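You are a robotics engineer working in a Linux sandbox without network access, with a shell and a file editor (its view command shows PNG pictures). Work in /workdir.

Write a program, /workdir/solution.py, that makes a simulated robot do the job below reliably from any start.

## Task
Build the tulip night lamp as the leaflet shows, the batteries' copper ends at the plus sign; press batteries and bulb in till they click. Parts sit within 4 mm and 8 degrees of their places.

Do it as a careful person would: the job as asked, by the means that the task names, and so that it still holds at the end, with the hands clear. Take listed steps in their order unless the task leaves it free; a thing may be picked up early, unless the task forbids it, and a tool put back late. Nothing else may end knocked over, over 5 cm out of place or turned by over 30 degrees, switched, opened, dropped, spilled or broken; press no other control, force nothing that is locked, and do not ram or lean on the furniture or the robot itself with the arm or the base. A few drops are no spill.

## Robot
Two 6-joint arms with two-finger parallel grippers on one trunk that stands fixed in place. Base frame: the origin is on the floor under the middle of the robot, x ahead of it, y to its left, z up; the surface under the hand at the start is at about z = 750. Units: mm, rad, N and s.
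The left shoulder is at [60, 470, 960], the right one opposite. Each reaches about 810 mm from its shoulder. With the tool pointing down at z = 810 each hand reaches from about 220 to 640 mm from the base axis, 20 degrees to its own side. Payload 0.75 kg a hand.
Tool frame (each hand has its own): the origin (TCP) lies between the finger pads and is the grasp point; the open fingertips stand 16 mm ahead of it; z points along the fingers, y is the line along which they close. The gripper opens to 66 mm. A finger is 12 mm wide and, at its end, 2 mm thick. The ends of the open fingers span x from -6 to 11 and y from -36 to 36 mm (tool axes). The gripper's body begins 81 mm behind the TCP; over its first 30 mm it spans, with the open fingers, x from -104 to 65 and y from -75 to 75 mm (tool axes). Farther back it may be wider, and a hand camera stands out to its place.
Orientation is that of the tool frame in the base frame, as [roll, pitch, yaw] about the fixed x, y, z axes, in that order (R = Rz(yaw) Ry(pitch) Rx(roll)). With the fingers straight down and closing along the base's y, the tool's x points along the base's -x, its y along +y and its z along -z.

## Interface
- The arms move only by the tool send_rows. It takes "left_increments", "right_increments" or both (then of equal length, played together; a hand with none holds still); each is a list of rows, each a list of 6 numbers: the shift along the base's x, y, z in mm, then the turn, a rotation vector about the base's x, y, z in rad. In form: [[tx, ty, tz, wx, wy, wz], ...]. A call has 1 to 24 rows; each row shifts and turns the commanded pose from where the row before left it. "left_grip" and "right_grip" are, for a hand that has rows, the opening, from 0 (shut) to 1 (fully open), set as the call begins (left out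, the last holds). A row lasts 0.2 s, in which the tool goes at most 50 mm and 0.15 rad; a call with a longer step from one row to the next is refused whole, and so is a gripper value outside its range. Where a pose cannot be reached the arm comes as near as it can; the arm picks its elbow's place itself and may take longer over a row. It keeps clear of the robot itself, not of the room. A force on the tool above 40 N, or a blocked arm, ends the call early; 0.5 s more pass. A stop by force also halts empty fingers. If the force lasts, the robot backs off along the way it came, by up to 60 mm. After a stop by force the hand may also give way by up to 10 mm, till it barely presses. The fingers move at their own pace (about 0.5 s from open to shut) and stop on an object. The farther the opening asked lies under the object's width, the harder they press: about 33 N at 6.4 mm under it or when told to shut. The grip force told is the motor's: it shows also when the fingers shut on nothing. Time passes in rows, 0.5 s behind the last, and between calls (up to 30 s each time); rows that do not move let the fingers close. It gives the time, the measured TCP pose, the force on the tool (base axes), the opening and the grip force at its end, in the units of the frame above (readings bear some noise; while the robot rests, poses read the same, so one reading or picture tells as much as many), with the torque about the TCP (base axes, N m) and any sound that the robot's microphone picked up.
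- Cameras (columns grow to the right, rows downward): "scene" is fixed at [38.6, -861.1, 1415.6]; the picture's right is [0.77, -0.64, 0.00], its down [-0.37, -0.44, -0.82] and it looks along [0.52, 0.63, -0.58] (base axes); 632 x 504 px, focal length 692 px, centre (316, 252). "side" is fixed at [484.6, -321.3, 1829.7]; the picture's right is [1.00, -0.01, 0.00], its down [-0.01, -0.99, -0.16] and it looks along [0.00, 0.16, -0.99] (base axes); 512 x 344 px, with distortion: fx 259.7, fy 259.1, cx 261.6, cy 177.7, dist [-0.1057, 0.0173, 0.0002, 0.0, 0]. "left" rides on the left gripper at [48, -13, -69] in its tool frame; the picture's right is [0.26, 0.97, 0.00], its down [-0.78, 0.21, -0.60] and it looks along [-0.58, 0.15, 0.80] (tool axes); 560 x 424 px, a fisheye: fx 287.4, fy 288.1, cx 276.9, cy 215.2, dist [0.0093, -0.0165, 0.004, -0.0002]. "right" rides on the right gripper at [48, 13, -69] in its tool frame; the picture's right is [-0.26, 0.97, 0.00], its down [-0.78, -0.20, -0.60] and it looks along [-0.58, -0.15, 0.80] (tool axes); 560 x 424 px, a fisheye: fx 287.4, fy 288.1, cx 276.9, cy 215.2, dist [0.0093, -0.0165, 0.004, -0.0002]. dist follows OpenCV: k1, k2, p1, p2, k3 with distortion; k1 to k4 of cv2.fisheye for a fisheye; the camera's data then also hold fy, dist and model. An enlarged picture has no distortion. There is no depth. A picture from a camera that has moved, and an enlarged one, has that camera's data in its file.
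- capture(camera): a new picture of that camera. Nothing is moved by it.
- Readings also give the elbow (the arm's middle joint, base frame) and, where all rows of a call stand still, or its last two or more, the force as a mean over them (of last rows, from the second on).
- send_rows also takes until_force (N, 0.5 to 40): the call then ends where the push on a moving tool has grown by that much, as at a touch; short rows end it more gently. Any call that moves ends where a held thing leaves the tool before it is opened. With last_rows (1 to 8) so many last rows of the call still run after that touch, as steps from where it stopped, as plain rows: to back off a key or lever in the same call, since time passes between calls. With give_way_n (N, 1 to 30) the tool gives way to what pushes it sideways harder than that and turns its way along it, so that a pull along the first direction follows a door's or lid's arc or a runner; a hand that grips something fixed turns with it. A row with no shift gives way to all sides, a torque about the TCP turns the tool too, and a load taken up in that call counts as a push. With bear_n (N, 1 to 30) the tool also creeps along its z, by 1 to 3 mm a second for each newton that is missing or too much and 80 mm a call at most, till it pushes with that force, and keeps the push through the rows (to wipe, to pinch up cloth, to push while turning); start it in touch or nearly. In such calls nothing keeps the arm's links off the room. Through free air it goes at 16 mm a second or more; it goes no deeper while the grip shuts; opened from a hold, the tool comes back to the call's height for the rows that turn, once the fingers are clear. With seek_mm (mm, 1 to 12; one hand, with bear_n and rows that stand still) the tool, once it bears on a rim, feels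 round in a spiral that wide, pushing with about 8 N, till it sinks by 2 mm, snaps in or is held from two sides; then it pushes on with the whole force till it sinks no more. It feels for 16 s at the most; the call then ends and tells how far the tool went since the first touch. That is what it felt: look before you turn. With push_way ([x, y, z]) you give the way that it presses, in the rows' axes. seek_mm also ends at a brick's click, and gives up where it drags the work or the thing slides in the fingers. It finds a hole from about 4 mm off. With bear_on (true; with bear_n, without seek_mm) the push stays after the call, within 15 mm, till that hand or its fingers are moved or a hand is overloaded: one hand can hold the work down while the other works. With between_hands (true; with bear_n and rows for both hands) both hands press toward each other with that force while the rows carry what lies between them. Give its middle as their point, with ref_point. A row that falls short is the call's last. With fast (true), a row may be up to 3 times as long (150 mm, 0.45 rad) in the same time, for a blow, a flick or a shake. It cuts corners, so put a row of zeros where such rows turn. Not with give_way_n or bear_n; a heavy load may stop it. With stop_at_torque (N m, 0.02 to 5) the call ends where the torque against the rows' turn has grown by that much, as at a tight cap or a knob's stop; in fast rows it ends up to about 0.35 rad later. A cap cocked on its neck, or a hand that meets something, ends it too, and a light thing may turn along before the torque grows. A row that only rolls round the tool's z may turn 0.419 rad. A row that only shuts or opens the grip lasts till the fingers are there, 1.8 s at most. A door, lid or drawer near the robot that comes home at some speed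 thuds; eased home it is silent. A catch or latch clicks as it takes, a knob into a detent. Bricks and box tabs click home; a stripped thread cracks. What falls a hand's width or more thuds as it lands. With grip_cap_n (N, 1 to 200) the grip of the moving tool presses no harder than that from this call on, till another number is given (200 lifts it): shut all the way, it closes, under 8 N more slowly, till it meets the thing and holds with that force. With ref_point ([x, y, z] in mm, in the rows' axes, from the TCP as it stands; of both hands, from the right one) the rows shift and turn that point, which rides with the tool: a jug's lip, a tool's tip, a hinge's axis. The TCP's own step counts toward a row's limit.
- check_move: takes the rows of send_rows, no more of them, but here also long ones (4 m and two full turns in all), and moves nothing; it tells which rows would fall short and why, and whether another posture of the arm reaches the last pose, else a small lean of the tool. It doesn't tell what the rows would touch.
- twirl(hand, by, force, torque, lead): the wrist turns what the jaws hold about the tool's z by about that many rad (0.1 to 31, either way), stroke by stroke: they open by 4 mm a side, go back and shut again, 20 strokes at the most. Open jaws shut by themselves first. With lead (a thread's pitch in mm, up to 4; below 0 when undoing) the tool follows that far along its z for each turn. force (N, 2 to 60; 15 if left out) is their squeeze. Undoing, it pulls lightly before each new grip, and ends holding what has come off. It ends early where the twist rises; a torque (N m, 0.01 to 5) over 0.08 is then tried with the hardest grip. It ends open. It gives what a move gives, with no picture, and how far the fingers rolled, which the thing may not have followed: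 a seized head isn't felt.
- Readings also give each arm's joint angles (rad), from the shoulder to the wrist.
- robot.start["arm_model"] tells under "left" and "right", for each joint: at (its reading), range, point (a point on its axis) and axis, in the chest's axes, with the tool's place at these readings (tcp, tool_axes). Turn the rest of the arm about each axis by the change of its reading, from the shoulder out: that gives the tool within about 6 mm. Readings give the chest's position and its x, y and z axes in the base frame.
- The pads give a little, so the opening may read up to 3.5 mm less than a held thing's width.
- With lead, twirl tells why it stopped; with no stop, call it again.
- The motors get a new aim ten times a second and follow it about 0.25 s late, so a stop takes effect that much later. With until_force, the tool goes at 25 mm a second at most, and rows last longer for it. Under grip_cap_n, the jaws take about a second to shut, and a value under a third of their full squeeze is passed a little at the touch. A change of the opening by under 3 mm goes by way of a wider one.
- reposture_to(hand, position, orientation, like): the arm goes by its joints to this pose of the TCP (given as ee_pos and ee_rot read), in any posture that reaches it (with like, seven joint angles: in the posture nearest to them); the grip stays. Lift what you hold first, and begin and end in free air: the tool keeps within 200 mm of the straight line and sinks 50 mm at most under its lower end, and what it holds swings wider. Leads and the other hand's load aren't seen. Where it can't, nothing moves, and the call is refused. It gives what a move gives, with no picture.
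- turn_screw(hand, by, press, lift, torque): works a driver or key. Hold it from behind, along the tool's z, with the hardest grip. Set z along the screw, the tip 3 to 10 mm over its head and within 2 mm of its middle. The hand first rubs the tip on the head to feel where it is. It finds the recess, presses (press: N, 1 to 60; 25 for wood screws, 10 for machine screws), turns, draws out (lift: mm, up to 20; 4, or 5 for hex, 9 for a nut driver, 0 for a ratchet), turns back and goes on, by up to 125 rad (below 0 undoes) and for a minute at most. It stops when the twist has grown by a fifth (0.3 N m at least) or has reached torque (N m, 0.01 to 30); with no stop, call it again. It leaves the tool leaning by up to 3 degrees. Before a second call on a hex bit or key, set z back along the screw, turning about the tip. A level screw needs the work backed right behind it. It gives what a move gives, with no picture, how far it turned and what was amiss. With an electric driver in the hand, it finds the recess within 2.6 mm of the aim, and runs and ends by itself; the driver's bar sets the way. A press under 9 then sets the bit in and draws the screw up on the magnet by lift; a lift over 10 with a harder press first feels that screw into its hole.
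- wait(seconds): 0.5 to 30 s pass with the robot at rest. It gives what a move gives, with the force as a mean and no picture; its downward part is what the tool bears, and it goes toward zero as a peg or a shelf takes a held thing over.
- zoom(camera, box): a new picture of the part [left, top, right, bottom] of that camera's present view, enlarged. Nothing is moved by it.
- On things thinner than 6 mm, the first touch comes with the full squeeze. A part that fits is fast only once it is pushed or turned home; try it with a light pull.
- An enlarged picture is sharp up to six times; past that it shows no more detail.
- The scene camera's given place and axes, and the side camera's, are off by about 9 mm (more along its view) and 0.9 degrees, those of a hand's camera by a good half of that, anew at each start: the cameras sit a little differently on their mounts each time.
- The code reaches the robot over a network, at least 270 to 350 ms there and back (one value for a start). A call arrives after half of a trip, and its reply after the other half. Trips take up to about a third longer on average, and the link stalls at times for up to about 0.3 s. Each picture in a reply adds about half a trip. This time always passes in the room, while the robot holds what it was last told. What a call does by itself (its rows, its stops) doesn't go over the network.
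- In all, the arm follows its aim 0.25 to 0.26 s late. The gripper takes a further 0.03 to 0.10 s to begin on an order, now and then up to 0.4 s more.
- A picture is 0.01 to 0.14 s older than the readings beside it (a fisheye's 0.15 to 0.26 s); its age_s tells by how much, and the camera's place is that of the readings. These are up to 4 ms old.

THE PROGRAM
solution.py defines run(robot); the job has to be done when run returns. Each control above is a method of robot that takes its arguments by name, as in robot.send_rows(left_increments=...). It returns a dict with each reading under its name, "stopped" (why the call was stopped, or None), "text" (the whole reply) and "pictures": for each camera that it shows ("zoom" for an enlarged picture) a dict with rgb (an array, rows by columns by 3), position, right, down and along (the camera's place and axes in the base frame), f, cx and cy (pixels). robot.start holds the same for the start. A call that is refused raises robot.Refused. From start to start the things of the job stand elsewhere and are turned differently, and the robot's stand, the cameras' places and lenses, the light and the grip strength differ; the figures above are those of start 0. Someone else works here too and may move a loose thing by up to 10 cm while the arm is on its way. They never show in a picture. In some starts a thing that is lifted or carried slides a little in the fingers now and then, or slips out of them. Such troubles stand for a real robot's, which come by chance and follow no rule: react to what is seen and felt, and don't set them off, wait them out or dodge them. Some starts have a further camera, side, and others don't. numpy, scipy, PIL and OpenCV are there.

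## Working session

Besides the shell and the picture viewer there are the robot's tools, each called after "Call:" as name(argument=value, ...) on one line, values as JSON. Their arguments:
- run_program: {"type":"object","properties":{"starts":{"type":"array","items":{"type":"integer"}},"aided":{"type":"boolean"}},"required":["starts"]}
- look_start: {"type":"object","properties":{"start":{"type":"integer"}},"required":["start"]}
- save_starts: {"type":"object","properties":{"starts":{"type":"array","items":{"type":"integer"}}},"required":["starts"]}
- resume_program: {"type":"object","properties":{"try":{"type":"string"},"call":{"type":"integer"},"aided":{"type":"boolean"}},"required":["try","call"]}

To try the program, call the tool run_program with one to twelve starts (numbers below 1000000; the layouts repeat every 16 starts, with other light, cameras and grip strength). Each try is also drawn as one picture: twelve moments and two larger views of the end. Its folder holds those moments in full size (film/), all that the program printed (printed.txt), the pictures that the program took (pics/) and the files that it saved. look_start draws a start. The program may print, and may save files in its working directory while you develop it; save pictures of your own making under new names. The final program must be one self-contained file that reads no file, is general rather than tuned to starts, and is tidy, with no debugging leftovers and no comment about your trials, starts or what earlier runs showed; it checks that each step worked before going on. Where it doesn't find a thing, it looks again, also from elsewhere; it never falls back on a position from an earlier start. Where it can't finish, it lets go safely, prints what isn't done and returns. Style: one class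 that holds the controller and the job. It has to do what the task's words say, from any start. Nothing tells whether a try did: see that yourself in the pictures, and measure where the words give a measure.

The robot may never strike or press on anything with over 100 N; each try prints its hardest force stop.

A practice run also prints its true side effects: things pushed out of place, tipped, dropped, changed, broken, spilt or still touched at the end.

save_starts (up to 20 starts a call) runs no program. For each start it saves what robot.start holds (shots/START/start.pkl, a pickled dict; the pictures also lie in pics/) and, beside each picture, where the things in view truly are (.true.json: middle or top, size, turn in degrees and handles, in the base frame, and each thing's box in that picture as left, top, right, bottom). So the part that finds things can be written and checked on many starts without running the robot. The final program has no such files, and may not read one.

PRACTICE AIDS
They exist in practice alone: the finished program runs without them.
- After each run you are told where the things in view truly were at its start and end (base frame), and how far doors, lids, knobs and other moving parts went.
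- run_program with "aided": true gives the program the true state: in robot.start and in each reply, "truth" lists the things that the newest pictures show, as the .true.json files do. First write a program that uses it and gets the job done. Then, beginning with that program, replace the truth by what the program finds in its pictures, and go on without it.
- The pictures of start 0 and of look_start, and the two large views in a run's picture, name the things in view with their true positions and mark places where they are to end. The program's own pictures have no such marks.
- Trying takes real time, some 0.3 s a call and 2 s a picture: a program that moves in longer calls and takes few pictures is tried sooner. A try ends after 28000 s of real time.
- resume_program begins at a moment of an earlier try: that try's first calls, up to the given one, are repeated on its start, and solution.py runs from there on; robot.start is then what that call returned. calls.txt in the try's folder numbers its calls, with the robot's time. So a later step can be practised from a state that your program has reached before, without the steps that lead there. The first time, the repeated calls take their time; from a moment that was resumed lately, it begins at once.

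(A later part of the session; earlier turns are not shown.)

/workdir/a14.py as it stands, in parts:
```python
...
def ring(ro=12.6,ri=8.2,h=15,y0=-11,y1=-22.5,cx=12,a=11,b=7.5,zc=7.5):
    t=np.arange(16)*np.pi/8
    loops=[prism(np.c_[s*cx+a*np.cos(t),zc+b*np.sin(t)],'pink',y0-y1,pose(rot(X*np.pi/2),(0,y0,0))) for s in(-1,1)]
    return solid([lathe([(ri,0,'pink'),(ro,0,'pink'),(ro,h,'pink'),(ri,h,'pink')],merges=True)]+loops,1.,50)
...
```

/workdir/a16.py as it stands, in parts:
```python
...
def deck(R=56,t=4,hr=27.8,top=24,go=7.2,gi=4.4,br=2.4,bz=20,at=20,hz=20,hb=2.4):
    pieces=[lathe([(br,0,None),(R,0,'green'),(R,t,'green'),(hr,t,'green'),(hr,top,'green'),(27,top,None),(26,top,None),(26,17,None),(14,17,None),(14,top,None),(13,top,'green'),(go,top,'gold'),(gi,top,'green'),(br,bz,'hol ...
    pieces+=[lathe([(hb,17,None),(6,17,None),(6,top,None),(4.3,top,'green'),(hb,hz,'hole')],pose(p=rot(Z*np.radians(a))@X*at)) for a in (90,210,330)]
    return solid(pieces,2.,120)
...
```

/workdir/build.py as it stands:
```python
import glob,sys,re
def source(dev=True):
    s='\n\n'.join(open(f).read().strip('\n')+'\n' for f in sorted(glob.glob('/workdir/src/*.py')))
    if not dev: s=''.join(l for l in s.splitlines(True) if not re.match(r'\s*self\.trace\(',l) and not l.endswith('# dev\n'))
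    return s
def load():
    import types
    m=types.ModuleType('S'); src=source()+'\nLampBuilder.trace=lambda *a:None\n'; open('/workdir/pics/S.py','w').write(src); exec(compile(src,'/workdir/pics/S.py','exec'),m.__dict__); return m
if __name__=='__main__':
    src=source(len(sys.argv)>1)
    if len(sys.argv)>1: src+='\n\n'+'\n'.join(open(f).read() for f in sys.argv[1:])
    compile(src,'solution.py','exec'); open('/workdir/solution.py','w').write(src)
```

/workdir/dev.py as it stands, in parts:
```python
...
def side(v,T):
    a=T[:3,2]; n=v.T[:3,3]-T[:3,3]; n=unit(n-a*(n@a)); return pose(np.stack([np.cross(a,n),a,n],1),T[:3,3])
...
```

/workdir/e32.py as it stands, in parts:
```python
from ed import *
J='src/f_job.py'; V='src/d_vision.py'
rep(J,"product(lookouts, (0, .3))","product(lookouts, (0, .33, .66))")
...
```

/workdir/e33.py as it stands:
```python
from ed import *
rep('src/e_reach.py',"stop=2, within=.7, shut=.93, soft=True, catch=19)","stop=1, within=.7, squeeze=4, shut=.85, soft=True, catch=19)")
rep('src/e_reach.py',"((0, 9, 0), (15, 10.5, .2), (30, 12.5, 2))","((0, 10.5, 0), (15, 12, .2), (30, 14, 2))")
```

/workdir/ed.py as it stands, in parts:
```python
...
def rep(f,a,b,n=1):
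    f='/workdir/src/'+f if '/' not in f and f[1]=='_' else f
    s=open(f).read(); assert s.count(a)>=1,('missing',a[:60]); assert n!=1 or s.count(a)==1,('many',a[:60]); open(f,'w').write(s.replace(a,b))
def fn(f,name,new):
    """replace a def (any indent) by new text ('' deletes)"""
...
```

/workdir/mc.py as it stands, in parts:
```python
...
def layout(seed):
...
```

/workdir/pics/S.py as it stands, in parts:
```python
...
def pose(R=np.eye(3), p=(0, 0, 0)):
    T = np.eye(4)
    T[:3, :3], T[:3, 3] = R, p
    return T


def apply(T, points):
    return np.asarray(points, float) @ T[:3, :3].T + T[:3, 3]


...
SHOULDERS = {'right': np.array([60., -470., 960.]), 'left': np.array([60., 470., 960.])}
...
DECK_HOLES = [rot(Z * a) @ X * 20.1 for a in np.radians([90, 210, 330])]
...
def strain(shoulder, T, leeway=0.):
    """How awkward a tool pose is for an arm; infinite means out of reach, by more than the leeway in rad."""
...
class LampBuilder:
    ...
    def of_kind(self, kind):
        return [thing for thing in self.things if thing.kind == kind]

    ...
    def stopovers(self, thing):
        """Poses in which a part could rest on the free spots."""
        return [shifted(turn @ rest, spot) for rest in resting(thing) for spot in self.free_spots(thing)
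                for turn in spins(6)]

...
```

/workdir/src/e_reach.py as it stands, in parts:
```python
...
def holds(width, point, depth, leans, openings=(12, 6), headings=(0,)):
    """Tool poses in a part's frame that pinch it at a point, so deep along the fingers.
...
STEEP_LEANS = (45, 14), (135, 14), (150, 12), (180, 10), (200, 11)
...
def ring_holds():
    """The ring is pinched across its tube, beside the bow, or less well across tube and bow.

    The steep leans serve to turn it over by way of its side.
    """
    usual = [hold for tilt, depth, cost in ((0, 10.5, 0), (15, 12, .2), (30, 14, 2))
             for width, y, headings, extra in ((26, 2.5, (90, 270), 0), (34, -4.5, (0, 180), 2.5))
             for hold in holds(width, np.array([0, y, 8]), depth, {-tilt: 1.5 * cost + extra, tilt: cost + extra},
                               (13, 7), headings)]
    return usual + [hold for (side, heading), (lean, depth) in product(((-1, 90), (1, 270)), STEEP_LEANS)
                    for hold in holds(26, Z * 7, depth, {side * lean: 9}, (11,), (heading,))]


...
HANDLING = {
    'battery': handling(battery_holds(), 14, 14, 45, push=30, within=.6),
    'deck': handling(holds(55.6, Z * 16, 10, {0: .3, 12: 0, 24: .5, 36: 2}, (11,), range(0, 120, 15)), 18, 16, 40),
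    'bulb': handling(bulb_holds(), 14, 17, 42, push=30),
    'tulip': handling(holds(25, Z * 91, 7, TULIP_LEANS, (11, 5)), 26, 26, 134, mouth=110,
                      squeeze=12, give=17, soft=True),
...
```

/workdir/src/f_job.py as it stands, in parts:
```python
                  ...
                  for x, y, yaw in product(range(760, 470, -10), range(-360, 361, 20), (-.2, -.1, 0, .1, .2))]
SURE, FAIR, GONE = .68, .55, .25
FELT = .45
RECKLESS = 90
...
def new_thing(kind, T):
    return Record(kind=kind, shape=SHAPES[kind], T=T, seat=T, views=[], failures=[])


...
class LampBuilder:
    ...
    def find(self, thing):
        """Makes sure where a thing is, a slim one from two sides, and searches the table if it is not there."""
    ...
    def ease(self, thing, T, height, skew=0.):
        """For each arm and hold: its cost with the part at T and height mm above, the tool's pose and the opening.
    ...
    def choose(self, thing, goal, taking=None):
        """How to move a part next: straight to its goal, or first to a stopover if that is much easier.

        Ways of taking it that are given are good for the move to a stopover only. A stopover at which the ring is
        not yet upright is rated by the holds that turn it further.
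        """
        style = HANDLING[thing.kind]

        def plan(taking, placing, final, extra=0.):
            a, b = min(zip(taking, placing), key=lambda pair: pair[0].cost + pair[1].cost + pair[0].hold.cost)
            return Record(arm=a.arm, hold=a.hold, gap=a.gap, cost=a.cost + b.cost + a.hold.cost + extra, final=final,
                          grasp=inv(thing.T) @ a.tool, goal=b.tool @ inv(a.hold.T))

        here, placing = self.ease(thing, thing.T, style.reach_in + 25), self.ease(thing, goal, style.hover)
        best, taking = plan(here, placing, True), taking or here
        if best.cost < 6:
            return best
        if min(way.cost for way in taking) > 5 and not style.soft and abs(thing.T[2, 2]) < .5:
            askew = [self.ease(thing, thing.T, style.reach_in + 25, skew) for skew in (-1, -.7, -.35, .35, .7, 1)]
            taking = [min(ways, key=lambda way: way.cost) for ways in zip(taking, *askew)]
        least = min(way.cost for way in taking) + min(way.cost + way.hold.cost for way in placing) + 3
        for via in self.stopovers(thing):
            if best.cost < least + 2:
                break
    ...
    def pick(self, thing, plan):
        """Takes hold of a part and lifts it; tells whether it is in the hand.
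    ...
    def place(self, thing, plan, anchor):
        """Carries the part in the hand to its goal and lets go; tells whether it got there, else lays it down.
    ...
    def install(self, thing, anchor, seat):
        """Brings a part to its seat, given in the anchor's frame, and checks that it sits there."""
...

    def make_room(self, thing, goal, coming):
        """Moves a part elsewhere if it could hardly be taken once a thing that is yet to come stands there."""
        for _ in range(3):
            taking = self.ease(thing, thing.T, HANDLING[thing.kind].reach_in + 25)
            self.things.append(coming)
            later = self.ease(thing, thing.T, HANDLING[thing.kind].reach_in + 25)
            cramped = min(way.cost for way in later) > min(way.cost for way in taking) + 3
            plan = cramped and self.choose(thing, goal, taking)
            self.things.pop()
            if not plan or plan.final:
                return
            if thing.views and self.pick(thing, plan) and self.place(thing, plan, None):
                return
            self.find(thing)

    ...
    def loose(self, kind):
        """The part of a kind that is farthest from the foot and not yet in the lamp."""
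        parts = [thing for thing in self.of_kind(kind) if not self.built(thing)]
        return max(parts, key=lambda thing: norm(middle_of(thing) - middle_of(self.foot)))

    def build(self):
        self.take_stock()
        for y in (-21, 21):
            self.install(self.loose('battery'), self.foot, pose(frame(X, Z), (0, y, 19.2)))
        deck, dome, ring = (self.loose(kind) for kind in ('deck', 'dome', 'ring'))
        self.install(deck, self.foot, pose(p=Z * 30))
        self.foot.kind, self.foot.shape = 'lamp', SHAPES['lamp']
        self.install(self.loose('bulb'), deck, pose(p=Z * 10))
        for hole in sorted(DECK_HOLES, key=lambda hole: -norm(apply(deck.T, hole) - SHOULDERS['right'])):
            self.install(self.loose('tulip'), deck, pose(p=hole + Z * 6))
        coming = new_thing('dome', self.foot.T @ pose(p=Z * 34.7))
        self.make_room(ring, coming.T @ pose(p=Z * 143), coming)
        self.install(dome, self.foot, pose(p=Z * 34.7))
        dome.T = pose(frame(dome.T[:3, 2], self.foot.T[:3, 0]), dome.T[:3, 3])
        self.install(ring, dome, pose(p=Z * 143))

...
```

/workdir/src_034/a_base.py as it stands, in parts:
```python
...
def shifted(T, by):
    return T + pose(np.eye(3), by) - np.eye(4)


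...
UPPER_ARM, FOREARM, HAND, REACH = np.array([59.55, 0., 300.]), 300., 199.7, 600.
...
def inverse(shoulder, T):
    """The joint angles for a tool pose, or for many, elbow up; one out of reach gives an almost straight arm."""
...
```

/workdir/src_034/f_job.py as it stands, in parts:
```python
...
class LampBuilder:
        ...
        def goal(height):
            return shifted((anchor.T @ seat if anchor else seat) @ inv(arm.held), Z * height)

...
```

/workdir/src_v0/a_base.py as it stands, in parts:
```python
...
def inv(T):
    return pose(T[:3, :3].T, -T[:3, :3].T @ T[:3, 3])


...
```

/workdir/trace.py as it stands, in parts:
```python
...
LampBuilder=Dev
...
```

```bash
cd /workdir && cp -r src src_039 && cat > e40.py <<'E'
from ed import *
rep('src/e_reach.py','''    The steep leans serve to turn it over by way of its side.
''','''    The steep leans serve to fetch it from afar, and to turn it over by way of its side.
''')
rep('src/e_reach.py','''    return usual + [hold for (side, heading), (lean, depth) in product(((-1, 90), (1, 270)), STEEP_LEANS)
                    for hold in holds(26, Z * 7, depth, {side * lean: 9}, (11,), (heading,))]
''','''    steep = [hold for (side, heading), (lean, depth) in product(((-1, 90), (1, 270)), STEEP_LEANS)
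             for hold in holds(26, Z * 7, depth, {side * lean: 9}, (11,), (heading,))]
    return usual + steep + holds(34, np.array([0, -4.5, 9]), 15, {45: 10}, (13,), (0, 180))
''')
rep('src/f_job.py','''        Ways of taking it that are given are good for the move to a stopover only. A stopover at which the ring is
        not yet upright is rated by the holds that turn it further.
''','''        Awkward holds cost more at the goal. Ways of taking it that are given are good for the move to a stopover
        only. A stopover at which the ring is not yet upright is rated by the holds that turn it further.
''')
rep('src/f_job.py','''        best, taking = plan(here, placing, True), taking or here
''','''        for way in placing:
            way.cost += 3 * max(0, way.hold.cost - 7)
        best, taking = plan(here, placing, True), taking or here
''')
rep('src/f_job.py','''    def make_room(self, thing, goal, coming):
        """Moves a part elsewhere if it could hardly be taken once a thing that is yet to come stands there."""
''','''    def make_room(self, thing, goal, coming, most):
        """Moves a part, at most at a cost, if it could hardly be taken once a thing that is yet to come is there."""
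''')
rep('src/f_job.py','''            if not plan or plan.final:
                return
''','''            if not plan or plan.final or plan.cost > most:
                return
''')
rep('src/f_job.py','''        for hole in sorted(DECK_HOLES, key=lambda hole: -norm(apply(deck.T, hole) - SHOULDERS['right'])):
            self.install(self.loose('tulip'), deck, pose(p=hole + Z * 6))
        coming = new_thing('dome', self.foot.T @ pose(p=Z * 34.7))
        self.make_room(ring, coming.T @ pose(p=Z * 143), coming)
''','''        self.make_room(ring, 15)
        for hole in sorted(DECK_HOLES, key=lambda hole: -norm(apply(deck.T, hole) - SHOULDERS['right'])):
            self.install(self.loose('tulip'), deck, pose(p=hole + Z * 6))
        self.make_room(ring, RECKLESS)
''')
fn('src/f_job.py','make_room','''    def make_room(self, ring, most):
        """Moves the ring away if it could hardly be taken once the dome is on, unless that costs more than most."""
        dome, height = new_thing('dome', self.foot.T @ DOME_SEAT), HANDLING['ring'].reach_in + 25
        for _ in range(3):
            taking = self.ease(ring, ring.T, height)
            self.things.append(dome)
            later = self.ease(ring, ring.T, height)
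            cramped = min(way.cost for way in later) > min(way.cost for way in taking) + 3
            plan = cramped and self.choose(ring, dome.T @ RING_SEAT, taking)
            self.things.pop()
            if not plan or plan.final or plan.cost > most:
                return
            if ring.views and self.pick(ring, plan) and self.place(ring, plan, None):
                return
            self.find(ring)
''')
rep('src/f_job.py',"self.install(dome, self.foot, pose(p=Z * 34.7))","self.install(dome, self.foot, DOME_SEAT)")
rep('src/f_job.py',"self.install(ring, dome, pose(p=Z * 143))","self.install(ring, dome, RING_SEAT)")
rep('src/f_job.py',"SURE, FAIR, GONE =","DOME_SEAT, RING_SEAT = pose(p=Z * 34.7), pose(p=Z * 143)\nSURE, FAIR, GONE =")
E
python3 e40.py && python3 build.py && python3 lint.py; grep -n make_room *.py | grep -v "^e[0-9]\|^sol" ; awk '$2>30' mc0.txt | cut -c1-260; cat dev.py | head -30
```

```text
big fit 42
undefined run trouble
1927 lines
3 31 bat l31/-45*(s1.8 ring -1.6 r3) bat r2/-75 bat r8/105* bat r0/90 dec r0/12 bul r8/-90* bul r1/55 tul r1/40 tul r0/25 tul r0/25 dom r0/22 rin l8/30* rin r1/15
4 34 bat l4/105 bat l34/90(s1.2 tulip -2.5 r14) dec r1/24 bul r3/65 tul l0/33 tul l1/33 tul r3/40 dom r0/32 rin l5/30
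39 38 bat r38/45*(s3.0 leaflet -1.6 r1) bat r0/90 bat r4/120 dec r0/12 bul l5/55 tul l7/57 tul r1/40 tul r0/25 dom r0/22 rin l6/30* rin r1/-0
41 32 bat l7/120* bat r1/-90 bat r32/105*(s3.8) bat r1/90 dec r0/12 bul l3/75 tul l1/33 tul l1/40 tul r2/40 dom r1/32 rin l5/15* rin r2/15
45 62 bat r1/90 bat r1/-90 dec r0/12 bul l9/-82* bul r1/65 tul l14/70(s0.4) tul r4/48 tul r0/33 Rrin r62/30*(s0.2 tulip -7.4 r14 tulip -5.2 r14 lamp -9.2 r6 deck -4.7 r6 bulb -4.1 r14) dom r0/32 rin r1/15
52 inf bat l9/-90* bat r0/90 bat r25/120(s2.5 board -2.7 r1) dec r1/24 bul r3/75 tul l8/57 tul r4/48 tul r0/33 dom r0/22 rin inf
53 inf bat l7/-75* bat r3/-75 bat l9/-75* bat r2/-75 dec r0/12 bul l25/130*(s2.3) bul r1/55 tul r1/40 tul r0/25 tul r0/25 dom r0/22 rin inf
55 inf bat l11/-60* bat r6/120 bat l8/105* bat r4/120 dec r3/36 bul r3/65 tul l4/48 tul l1/40 tul r2/40 dom inf rin r14/-15*(s0.2) rin l10/45
69 31 bat l13/-45*(s0.5 board 0.7 r3) bat r1/90 bat l10/-45* bat r1/90 dec r0/12 bul r1/65 tul l4/48 tul r0/33 tul r0/25 Rrin r31/-0*(s0.6 lamp -3.9 r9) dom r0/22 rin r0/-0
80 50 bat l5/-60 bat l5/-60 dec r0/12 bul r1/55 tul l1/33 tul l1/40 tul r0/33 Rrin r50/15*(s0.3 tulip -3.5 r16 lamp -8.6 r9) dom r0/22 rin r0/15
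84 63 bat l5/105* bat r0/90 bat r1/105 dec r0/12 bul r4/65 tul l5/48 tul r8/48 tul r1/40 Rrin r63/30*(s0.8 tulip -6.1 r14 lamp -10.9 r9 deck -3.5 r9) dom r0/22 rin r0/15
96 33 bat l5/-105* bat r1/105 bat l33/120*(s0.5 tulip -1.0 r14 foot -3.9 r9) bat r1/105 dec r0/12 bul l7/82 tul l1/40 tul l1/40 tul r1/40 dom r0/22 rin r3/15
110 58 bat l1/90 bat l4/105 dec r0/12 bul l2/55 tul l0/25 tul l0/25 tul r2/40 dom r0/22 rin l58/30*(s0.2) rin r50/30(s0.7 dome -5.4 r42)
146 50 bat l5/90 bat l4/-90 dec r0/12 bul r1/55 tul l0/33 tul l0/25 tul r3/40 Rrin r50/30*(s0.4 tulip -2.5 r14 lamp -5.2 r9) dom r0/32 rin r3/15
154 41 bat l41/-90*(s0.7 board -4.7 r3 tulip -0.7 r9) bat r2/-75 bat r5/-75 dec r0/12 bul r3/90 tul r1/40 tul r0/25 tul r0/25 dom r0/22 rin l4/-15* rin r0/15
159 83 bat l11/-60* bat r0/90 bat r3/90 dec r0/12 bul r1/55 tul l4/48 tul l2/40 tul r3/40 Rrin r83/30*(s2.9 tulip -9.8 r14 lamp -11.1 r9 deck -0.8 r9) dom r0/22 rin r2/-15
197 204 bat l4/-90 bat l4/105 dec r0/12 bul l2/65 tul l0/33 tul l0/25 tul r8/48 dom r0/32 rin l204/-30*(s0.4) rin r10/30* rin r4/15
232 35 bat l13/-60*(s1.5) bat r0/-90 bat r35/-135*(s0.8 board -2.0 r19 tulip -0.2 r14 foot -1.8 r6) bat r0/-90 dec r0/-0 bul r2/75 tul r4/48 tul r0/33 tul r0/25 Rrin r7/15* dom r0/22 rin r0/-0
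249 37 bat l5/-90* bat r1/105 bat l37/60*(s3.4) bat r5/90 dec r0/12 bul r10/110* bul l1/55 tul l0/33 tul l1/33 tul r4/48 dom r0/22 rin r1/15
263 46 bat l5/120* bat r1/-90 bat r46/-105*(s1.1 leaflet -0.9 r14 dome -6.1 r16) bat r0/90 dec r0/12 bul r6/55 tul r4/40 tul r0/33 tul r0/25 dom r0/22 rin r0/-0
269 inf bat r7/105 bat r8/-90 dec r0/12 bul l18/45*(s0.6 board -1.3 r3 tulip 1.0 r14) bul r1/55 tul r5/48 tul r0/33 tul r0/25 dom r0/22 rin inf
276 49 bat r1/-75 bat r1/-75 dec r0/12 bul l3/75 tul l0/25 tul l1/33 tul r1/40 Rrin r49/30*(s0.4 tulip -2.1 r14 lamp -5.2 r9) dom r1/32 rin l3/30
321 37 bat l5/105* bat r0/90 bat r37/-90(s2.1 foot -5.4 r10) dec r0/12 bul r6/110* bul r1/65 tul l10/70 tul r5/48 tul r1/33 dom r0/22 rin l8/30* rin r0/15
374 35 bat l35/105*(s2.5 board -0.6 r3 tulip -0.6 r14 tulip 0.7 r19) bat r2/105 bat r8/-105* bat r0/90 dec r0/12 bul l11/-45* bul r1/55 tul r1/40 tul r0/25 tul r0/25 Rrin r5/-15* dom r0/22 rin r1/15
385 inf bat r28/120*(s3.5 bulb -0.8 r5) bat r0/-90 bat r2/-75 dec r0/12 bul r7/78 tul r5/48 tul r1/33 tul r0/25 dom r0/22 rin inf
import build, pickle, numpy as np, cv2, time, sys
from PIL import Image
S=build.load(); globals().update({k:v for k,v in S.__dict__.items() if not k.startswith('__')})
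np.set_printoptions(precision=2,suppress=True,linewidth=200,legacy='1.25')
def mkview(p,mask=None,T=None):
    m=np.zeros(p['rgb'].shape[:2],np.float32) if mask is None else mask.astype(np.float32)
    return Record(lens=lens_of(p),T=camera_of(p) if T is None else T,tone=cv2.GaussianBlur(p['rgb'].astype(np.float32),(0,0),.6),mask=m,rgb=p['rgb'])
def draw(v,edges,T=None,k=1,crop=None):
    im=cv2.resize((255*(np.clip(v.tone,0,255)/255)**.8).astype(np.uint8),None,fx=k,fy=k,interpolation=cv2.INTER_CUBIC)
    if edges is None: return im
    uv=pixels_of(v,apply(T,edges.points))
    for p,g in zip(uv,edges.good): cv2.circle(im,tuple(int(round(x)) for x in (p+.5)*k-.5),1,(0,255,255) if g else (255,0,0),-1)
    if crop:
        c=((uv.min(0)+uv.max(0))/2*k); r=max(np.ptp(uv,axis=0).max()*k*.6,30)
        im=cv2.warpAffine(im,np.array([[crop/2/r,0,crop/2-c[0]*crop/2/r],[0,crop/2/r,crop/2-c[1]*crop/2/r]]),(crop,crop),flags=cv2.INTER_AREA)
    return im
def sheet(ims,cols,name='pics/m.png'):
    h=max(i.shape[0] for i in ims); w=max(i.shape[1] for i in ims); M=np.zeros(((len(ims)+cols-1)//cols*h,cols*w,3),np.uint8)
    for k,i in enumerate(ims): M[k//cols*h:k//cols*h+i.shape[0],k%cols*w:k%cols*w+i.shape[1]]=i
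    Image.fromarray(M).save(name)
def tune(make,par,free,cases,spreads,rounds=3,reaches=(3,2,2),minshare=.6):
    """cases: list of [views,T]; refines parameters of make(**par)"""
    from scipy.spatial import cKDTree
    for it in range(rounds):
        shape=make(**par); alts=[make(**{**par,k:par[k]+.02}) for k in free]; H=np.eye(len(free))*.5; b=np.zeros(len(free)); sh=[]
        for c in cases:
            f=fit(c[0],shape,c[1],reaches,spreads); c[1]=f.T; sh.append(f.share)
            Hc=np.zeros((6+len(free),)*2); bc=np.zeros(6+len(free)); Hc[:6,:6]=np.diag(1/np.array(spreads,float)**2)
            for v,e,s in zip(c[0],f.edges,f.shares):
                if e is None or s<minshare: continue
```

```bash
cd /workdir && python3 - <<'E'
from ed import *
rep('src/f_job.py','''HANDLING['ring'].reach_in + 25
        for _ in range(3):
''','''HANDLING['ring'].reach_in + 25
        ring.views = []
        for _ in range(3):
''')
E
python3 build.py; export OMP_NUM_THREADS=1; (python3 mc.py - 45 52 53 69 80 84 110 > /tmp/m1.txt &  python3 mc.py - 146 159 197 269 276 385 232 374 > /tmp/m2.txt; wait); cat /tmp/m1.txt /tmp/m2.txt | cut -c1-330
```

```text
45 29 bat r1/90 bat r1/-90 dec r0/12 bul l9/-82* bul r1/65 tul l14/70(s0.4) tul r4/48 tul r0/33 dom r0/32 rin l29/45*(s2.3 board 0.7 r16) rin r1/15
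52 inf bat l9/-90* bat r0/90 bat r25/120(s2.5 board -2.7 r1) dec r1/24 bul r3/75 tul l8/57 tul r4/48 tul r0/33 dom r0/22 rin inf
53 25 bat l7/-75* bat r3/-75 bat l9/-75* bat r2/-75 dec r0/12 bul l25/130*(s2.3) bul r1/55 tul r1/40 tul r0/25 tul r0/25 dom r0/22 rin l21/45*(s1.8) rin r1/15
69 31 bat l13/-45*(s0.5 board 0.7 r3) bat r1/90 bat l10/-45* bat r1/90 dec r0/12 bul r1/65 tul l4/48 tul r0/33 tul r0/25 Rrin r31/-0*(s0.6 lamp -3.9 r9) dom r0/22 rin r0/-0
80 50 bat l5/-60 bat l5/-60 dec r0/12 bul r1/55 tul l1/33 tul l1/40 tul r0/33 Rrin r50/15*(s0.3 tulip -3.5 r16 lamp -8.6 r9) dom r0/22 rin r0/15
84 18 bat l5/105* bat r0/90 bat r1/105 dec r0/12 bul r4/65 tul l5/48 tul r8/48 tul r1/40 dom r0/22 rin l18/45*(s2.5) rin r0/15
110 8 bat l1/90 bat l4/105 dec r0/12 bul l2/55 Rrin r8/30* tul l0/25 tul l0/25 tul r2/40 dom r0/22 rin r1/15
146 50 bat l5/90 bat l4/-90 dec r0/12 bul r1/55 tul l0/33 tul l0/25 tul r3/40 Rrin r50/30*(s0.4 tulip -2.5 r14 lamp -5.2 r9) dom r0/32 rin r3/15
159 83 bat l11/-60* bat r0/90 bat r3/90 dec r0/12 bul r1/55 tul l4/48 tul l2/40 tul r3/40 Rrin r83/30*(s2.9 tulip -9.8 r14 lamp -11.1 r9 deck -0.8 r9) dom r0/22 rin r2/-15
197 52 bat l4/-90 bat l4/105 dec r0/12 bul l2/65 tul l0/33 tul l0/25 tul r8/48 dom r0/32 rin l52/45*(s0.4) rin r4/15
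269 inf bat r7/105 bat r8/-90 dec r0/12 bul l18/45*(s0.6 board -1.3 r3 tulip 1.0 r14) bul r1/55 tul r5/48 tul r0/33 tul r0/25 dom r0/22 rin inf
276 49 bat r1/-75 bat r1/-75 dec r0/12 bul l3/75 tul l0/25 tul l1/33 tul r1/40 Rrin r49/30*(s0.4 tulip -2.1 r14 lamp -5.2 r9) dom r1/32 rin l3/30
385 inf bat r28/120*(s3.5 bulb -0.8 r5) bat r0/-90 bat r2/-75 dec r0/12 bul r7/78 tul r5/48 tul r1/33 tul r0/25 dom r0/22 rin inf
232 35 bat l13/-60*(s1.5) bat r0/-90 bat r35/-135*(s0.8 board -2.0 r19 tulip -0.2 r14 foot -1.8 r6) bat r0/-90 dec r0/-0 bul r2/75 Rrin r7/15* tul r4/48 tul r0/33 tul r0/25 dom r0/22 rin r0/-0
374 35 bat l35/105*(s2.5 board -0.6 r3 tulip -0.6 r14 tulip 0.7 r19) bat r2/105 bat r8/-105* bat r0/90 dec r0/12 bul l11/-45* bul r1/55 Rrin r5/-15* tul r1/40 tul r0/25 tul r0/25 dom r0/22 rin r0/-0
```

```bash
cd /workdir && grep -n "HAND\b" src/a_base.py; grep -n "LOWEST\|HIGHEST" src/a_base.py; cat > c8.py <<'E'
from mc import *
import sys
H=HANDLING['ring'].holds
H+=holds(34, np.array([0, -4.5, 9]), 15, {58: 14}, (13,), (0, 180))+[hold for side,heading in ((-1, 90), (1, 270)) for hold in holds(26, Z * 8, 15, {side * 58: 13}, (11,), (heading,))]
for seed in (52,269,385):
    b=layout(seed); r=b.of_kind('ring')[0]
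    b.things=[t for t in b.things if t.kind not in('tulip','battery','bulb','deck','dome')]+[new_thing('dome',b.foot.T@pose(p=Z*34.7))]
    for arm in b.arms:
        print(seed,arm.name,norm((r.T[:3,3]-arm.shoulder)[:2]).round())
        for i,h in enumerate(H):
            if i>=40 and h.T[2,2]<0:
                T=r.T@h.T; st=norm(T[:3,3]-HAND*T[:3,2]-arm.shoulder)
                if st<615: print('    ',i,'%.0f'%st,inverse(arm.shoulder,T),'%.1f'%strain(arm.shoulder,T),'%.1f'%strain(arm.shoulder,shifted(T,41*Z)))
E
python3 c8.py
```

```text
109:UPPER_ARM, FOREARM, HAND, REACH = np.array([59.55, 0., 300.]), 300., 199.7, 600.
126:    return pose(flange @ FLANGE, wrist + flange[:, 0] * HAND), axes, points
141:    x, y, z = np.moveaxis(T[..., :3, 3] - HAND * T[..., :3, 2] - shoulder, -1, 0)
111:LOWEST = np.array([-1.9, -1.2, .3, -2.7, .2, -2.95])
112:HIGHEST = np.array([1.9, 1.15, 2.85, 2.7, 2.1, 2.95])
52 right 696.0
52 left 693.0
     50 580 [-0.59  1.16  0.79 -0.82  0.77  1.29] inf 2.3
     52 563 [-0.55  1.15  0.95 -1.31  0.71  1.77] inf 1.4
269 right 733.0
     51 599 [ 0.63  1.31  0.49  0.57  0.71 -0.84] inf inf
     53 577 [ 0.6   1.22  0.81  1.24  0.49 -1.51] inf 2.5
269 left 712.0
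385 right 695.0
     40 613 [0.57 1.32 0.47 0.79 1.07 1.76] inf inf
     45 614 [ 0.57  1.32  0.47  0.79  1.07 -1.38] inf inf
     51 592 [ 0.93  1.24  0.63 -0.78  0.86  1.25] inf inf
     53 576 [ 0.97  1.21  0.82 -1.23  0.77  1.69] inf 2.4
     54 604 [0.52 1.39 0.47 1.09 1.05 1.54] inf inf
     55 604 [ 0.52  1.38  0.47  1.08  1.05 -1.59] inf inf
385 left 682.0
     51 588 [-0.92  1.21  0.68  0.83  0.94 -1.41] inf 3.5
     53 577 [-0.97  1.21  0.82  1.2   0.91 -1.75] inf 2.4
```

```bash
cd /workdir && cat trace.py | head -90; cat > x_force.py <<'E'

_choose0 = LampBuilder.choose
def _choose(self, thing, goal, taking=None):
    if thing.kind in ('bulb', 'ring') and not getattr(thing, 'forced', 0) and taking is None:
        thing.forced = 1
        style = HANDLING[thing.kind]
        width = (12.9, 4.1)[int(self.robot.start['left_ee_pos'][0] * 10) % 2]
        special = (lambda h: h.width == width) if thing.kind == 'bulb' else (lambda h: h.width == 34 and h.cost >= 10)
        here, options = self.ease(thing, thing.T, style.reach_in + 25), []
        placing = self.ease(thing, goal, style.hover)
        for via in self.stopovers(thing):
            there = self.ease(thing, via, style.hover)
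            onward = min(a.cost + b.cost + a.hold.cost for a, b in zip(there, placing))
            options += [(a.cost + b.cost + onward, a, b) for a, b in zip(here, there) if special(a.hold)]
        cost, a, b = min(options, key=lambda o: o[0])
        print('FORCED', thing.kind, a.hold.width, round(cost, 1))
        if cost < 14:
            return Record(arm=a.arm, hold=a.hold, gap=a.gap, cost=cost + a.hold.cost, final=False,
                          grasp=inv(thing.T) @ a.tool, goal=b.tool @ inv(a.hold.T))
    return _choose0(self, thing, goal, taking)
LampBuilder.choose = _choose
E
python3 scene.py 0 6 14; python3 build.py trace.py x_force.py; python3 -c "import solution"
```

```text
import pickle, time, traceback
np.set_printoptions(precision=1,suppress=True,linewidth=200,legacy='1.25')
KIND={'wooden lamp foot':'foot','green moss deck':'deck','pink chenille tulip':'tulip','clear dome':'dome','pink bow ring':'ring','teal battery':'battery','plug-in bulb':'bulb','tulip board':'board'}
LOG=open('log.txt','w'); MAXFINDS=10; MAXSURVEY=26
DEG=np.array([1,1,1,57.3,57.3,57.3])
class Spy:
    def __init__(s,robot): s.r=robot; s.start=robot.start; s.Refused=robot.Refused; s.n=0; s.truth=robot.start.get('truth',[]); s.clock=0
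    def __getattr__(s,k):
        def call(**a):
            r=getattr(s.r,k)(**a); s.n+=1; s.clock=r.get('clock',s.clock)
            if r.get('pictures') and 'truth' in r: s.truth=r['truth']
            return r
        return call
def drawn(r,i=0,size=360):
    v,e=r.scaled[i],r.edges[i]; k=max(1,int(900/v.tone.shape[0]))
    im=cv2.resize((255*(np.clip(v.tone,0,255)/255)**.8).astype(np.uint8),None,fx=k,fy=k,interpolation=cv2.INTER_CUBIC)
    if e is None: return cv2.resize(im,(size,size))
    uv=pixels_of(v,apply(shifted(r.T,r.slips[i]),e.points))
    c=((uv.min(0)+uv.max(0))/2*k); q=max(np.ptp(uv,axis=0).max()*k*.7,30); z=size/2/q
    im=cv2.warpAffine(im,np.array([[z,0,size/2-c[0]*z],[0,z,size/2-c[1]*z]]),(size,size),flags=cv2.INTER_LINEAR)
    for p,g in zip(uv,e.good): cv2.circle(im,tuple(int(round(x)) for x in (((p+.5)*k-.5)-c)*z+size/2),1,(0,255,255) if g else (255,0,0),-1)
    return im
Base=LampBuilder
class Dev(Base):
    def __init__(s,robot):
        s.spy=Spy(robot); global RESUME; RESUME=None
        if robot.start['clock']>1:
            import glob
            q=np.r_[joints_read('right',robot.start),joints_read('left',robot.start)]
            c=[(np.abs(np.concatenate([a['q'] for a in pickle.load(open(f,'rb'))['arms']])-q).max(),-int(f.split('/')[3][:3]),f) for f in glob.glob('/workdir/runs/*/state_*.pkl') if int(f.split('/')[3][:3])>=15]
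            RESUME=min(c,key=lambda x:(round(x[0],3),x[1]))[2]; print(RESUME,min(c)[0],file=LOG)
        if RESUME: s.spy.start=dict(robot.start,pictures=pickle.load(open('/workdir/shots/0/start.pkl','rb'))['pictures'])
        s.views=[]; s.k=0; Base.__init__(s,s.spy); Dev.me=s
    def say(s,*a): print('[%d %.0fs]'%(s.spy.n,s.spy.clock),*a,flush=True,file=LOG)
    def versus(s,kind,T):
        c=apply(T,SHAPES[kind].middle); t=[t for t in s.spy.truth if KIND.get(t['name'])==kind.replace('lamp','foot')]
        if not t: return ''
        t=min(t,key=lambda t:np.linalg.norm(t['centre']-c)); return 'vs %s'%(c-t['centre'])
    def save(s,tag,r):
        s.k+=1; im=drawn(r); cv2.putText(im,'%d %s %.2f'%(s.spy.n,tag,r.share),(4,14),0,.5,(255,255,0)); cv2.imwrite('f%03d_%03d_%s.jpg'%(s.spy.n,s.k,tag.replace(' ','_')),im[...,::-1])
    def trace(s,tag,*a):
        if tag=='send':
            arm,rows=a; r=s.reply; rest=r['text']
            snd=[l for l in rest.split('\n') if 'heard' in l.lower()]
            if r['stopped'] or snd: s.say('  !',arm.name,str(r['stopped'])[:90],r.get('heard'),'F',np.array(r[arm.name+'_force']))
            if getattr(s,'loud',0): s.say('    mv',arm.name[0],np.sum(rows,0)*DEG,'->',s.tool(arm)[:3,3],'F',np.array(r[arm.name+'_force']),'gap %.1f'%arm.gap,'g%.1f'%r[arm.name+'_grip_force'])
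        elif tag=='look':
            v=a[0]; s.views.append(dict(n=s.spy.n,hand=v.arm.name,q=v.q,T=v.T,gap=v.arm.gap,error=v.arm.error,truth=s.spy.truth,things=[(t.kind,t.T) for t in s.things],held=[(a.name,a.held) for a in s.arms if a.load]))
        elif tag=='fit':
            why,t,r=a; s.say('fit',why,t.kind,'%.2f'%r.share,'moved',step_between(t.T,r.T)*DEG,s.versus(t.kind,r.T)); s.save(why+' '+t.kind,r)
        elif tag=='tip':
            if norm(a[0])>1.5: s.say(tag,a[0])
        elif tag=='landmark': s.say(tag,a[0],[('%.2f'%r.share,r.T[:3,3]) for r,v in a[1]])
        elif tag=='candidates':
            s.say(tag,a[0],[('%.2f'%r.share,apply(r.T,SHAPES[a[0]].middle)) for r in a[1]])
            for r in a[1][:STOCK.get(a[0],1)+1]: s.save('cand '+a[0],r)
        elif tag=='plan':
            t,p=a; s.say('plan',t.kind,t.T[:3,3],p.arm.name,'cost %.1f'%p.cost,'final' if p.final else 'via %s'%p.goal[:3,3],'lean %.0f'%np.degrees(np.arctan2(-p.hold.T[2,0],-p.hold.T[2,2])),'gap %.0f'%p.gap)
        else: s.say(tag,*[round(float(x),2) if isinstance(x,(float,np.floating)) else x for x in a])
    def take_stock(s):
        if RESUME: return s.restore()
        Base.take_stock(s)
        for a in s.arms: s.say(a.name,a.error*([57.3]*6+[1]*3+[57.3]*3+[1]*3))
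        s.say('things',' '.join('%s%s'%(t.kind,t.T[:3,3].round()) for t in s.things)); s.say('cpu',time.process_time())
    def sink(s,*a):
        s.left=Base.sink(s,*a); return s.left
    def pick(s,*a):
        s.loud=1; r=Base.pick(s,*a); s.loud=0; s.say('picked',r); return r
    def place(s,*a):
        s.loud=1; r=Base.place(s,*a); s.loud=0; s.say('placed',r); return r
    def install(s,t,*a):
        done=[d for d in getattr(s,'done',[]) if d.kind==t.kind]
        if done:
            s.done=[d for d in s.done if d is not done[0]]; s.lamp.append(done[0]); return
        s.dump(); s.finds=0; s.say('=== install',t.kind)
        return Base.install(s,t,*a)
    def find(s,t):
        s.finds=getattr(s,'finds',0)+1
        if s.finds>MAXFINDS: raise Exception('dev abort')
        return Base.find(s,t)
    def survey(s,arms):
        for v in Base.survey(s,arms):
            s.surveys=getattr(s,'surveys',0)+1
            if s.surveys>MAXSURVEY: raise Exception('dev abort')
            yield v
    def undone(s):
        traceback.print_exc(file=LOG); return Base.undone(s)
    def set_right(s,*a):
        s.loud=1; s.say('square up'); r=Base.set_right(s,*a); s.loud=0; return r
    def dump(s):
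0: bat l7.9/-75* bat r1.7/75 dec r0.1/12 bul r0.6/55 tul r3.9/48 tul r0.1/33 tul r0.4/33 dom r0.5/32 rin r102.5/30*(g47 s0.7 dome -20.8 r14) 2s
6: bat l10.1/90*(g26 s0.0) bat r17.6/-45*(g53 s1.8) dec r0.1/12 bul r6.5/75 tul r0.8/40 tul r0.1/25 tul r0.1/25 dom r0.5/32 rin r2.0/-15 5s
14: bat l5.9/90* bat r1.4/-75 dec r0.2/12 bul r0.8/55 tul l4.0/48 tul l1.2/40 tul r0.9/40 dom r0.8/32 rin l13.4/30*(g47 s1.7) 1s
```

```bash
cd /workdir && sed -i 's/def survey(s,arms):/def survey(s,*a):/; s/for v in Base.survey(s,arms):/for v in Base.survey(s,*a):/; s/MAXSURVEY=26/MAXSURVEY=45/' trace.py && sed -n 90,140p trace.py && python3 build.py trace.py x_force.py && python3 -c "import solution; print(solution.LampBuilder.choose, solution.LampBuilder)"
```

```text
    def dump(s):
        pickle.dump(dict(arms=[{k:v for k,v in vars(a).items() if k not in('other','load')} for a in s.arms],rng=s.random,things=[(t.kind,t.T,([i for i,p in enumerate(s.lamp) if t is p]+[0])[0]) for t in s.things]),open('state_%03d.pkl'%s.spy.n,'wb'))
    def restore(s):
        st=pickle.load(open(RESUME,'rb')); s.spy.n=int(RESUME[-7:-4]); s.random=st['rng']
        for a,d in zip(s.arms,st['arms']): vars(a).update(d)
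        s.read(s.spy.start); s.things=[new_thing(k,T) for k,T,_ in st['things']]; s.foot=(s.of_kind('foot')+s.of_kind('lamp'))[0]; s.board=s.of_kind('board')[0]; s.lamp=[s.foot]; s.floor=TABLE+12
        s.foot.kind,s.foot.shape='foot',SHAPES['foot']
        s.done=[t for i,t in sorted(((x[2],t) for x,t in zip(st['things'],s.things) if x[2]),key=lambda p:p[0])]
LampBuilder=Dev
plain=run
def run(robot):
    try: plain(robot)
    except Exception: print(traceback.format_exc()[-60:]); traceback.print_exc(file=LOG)
    Dev.me.say('end cpu',time.process_time()); pickle.dump(Dev.me.views,open('views.pkl','wb'))
<function _choose at 0x7f0c5d6f9d00> <class 'solution.Dev'>
```

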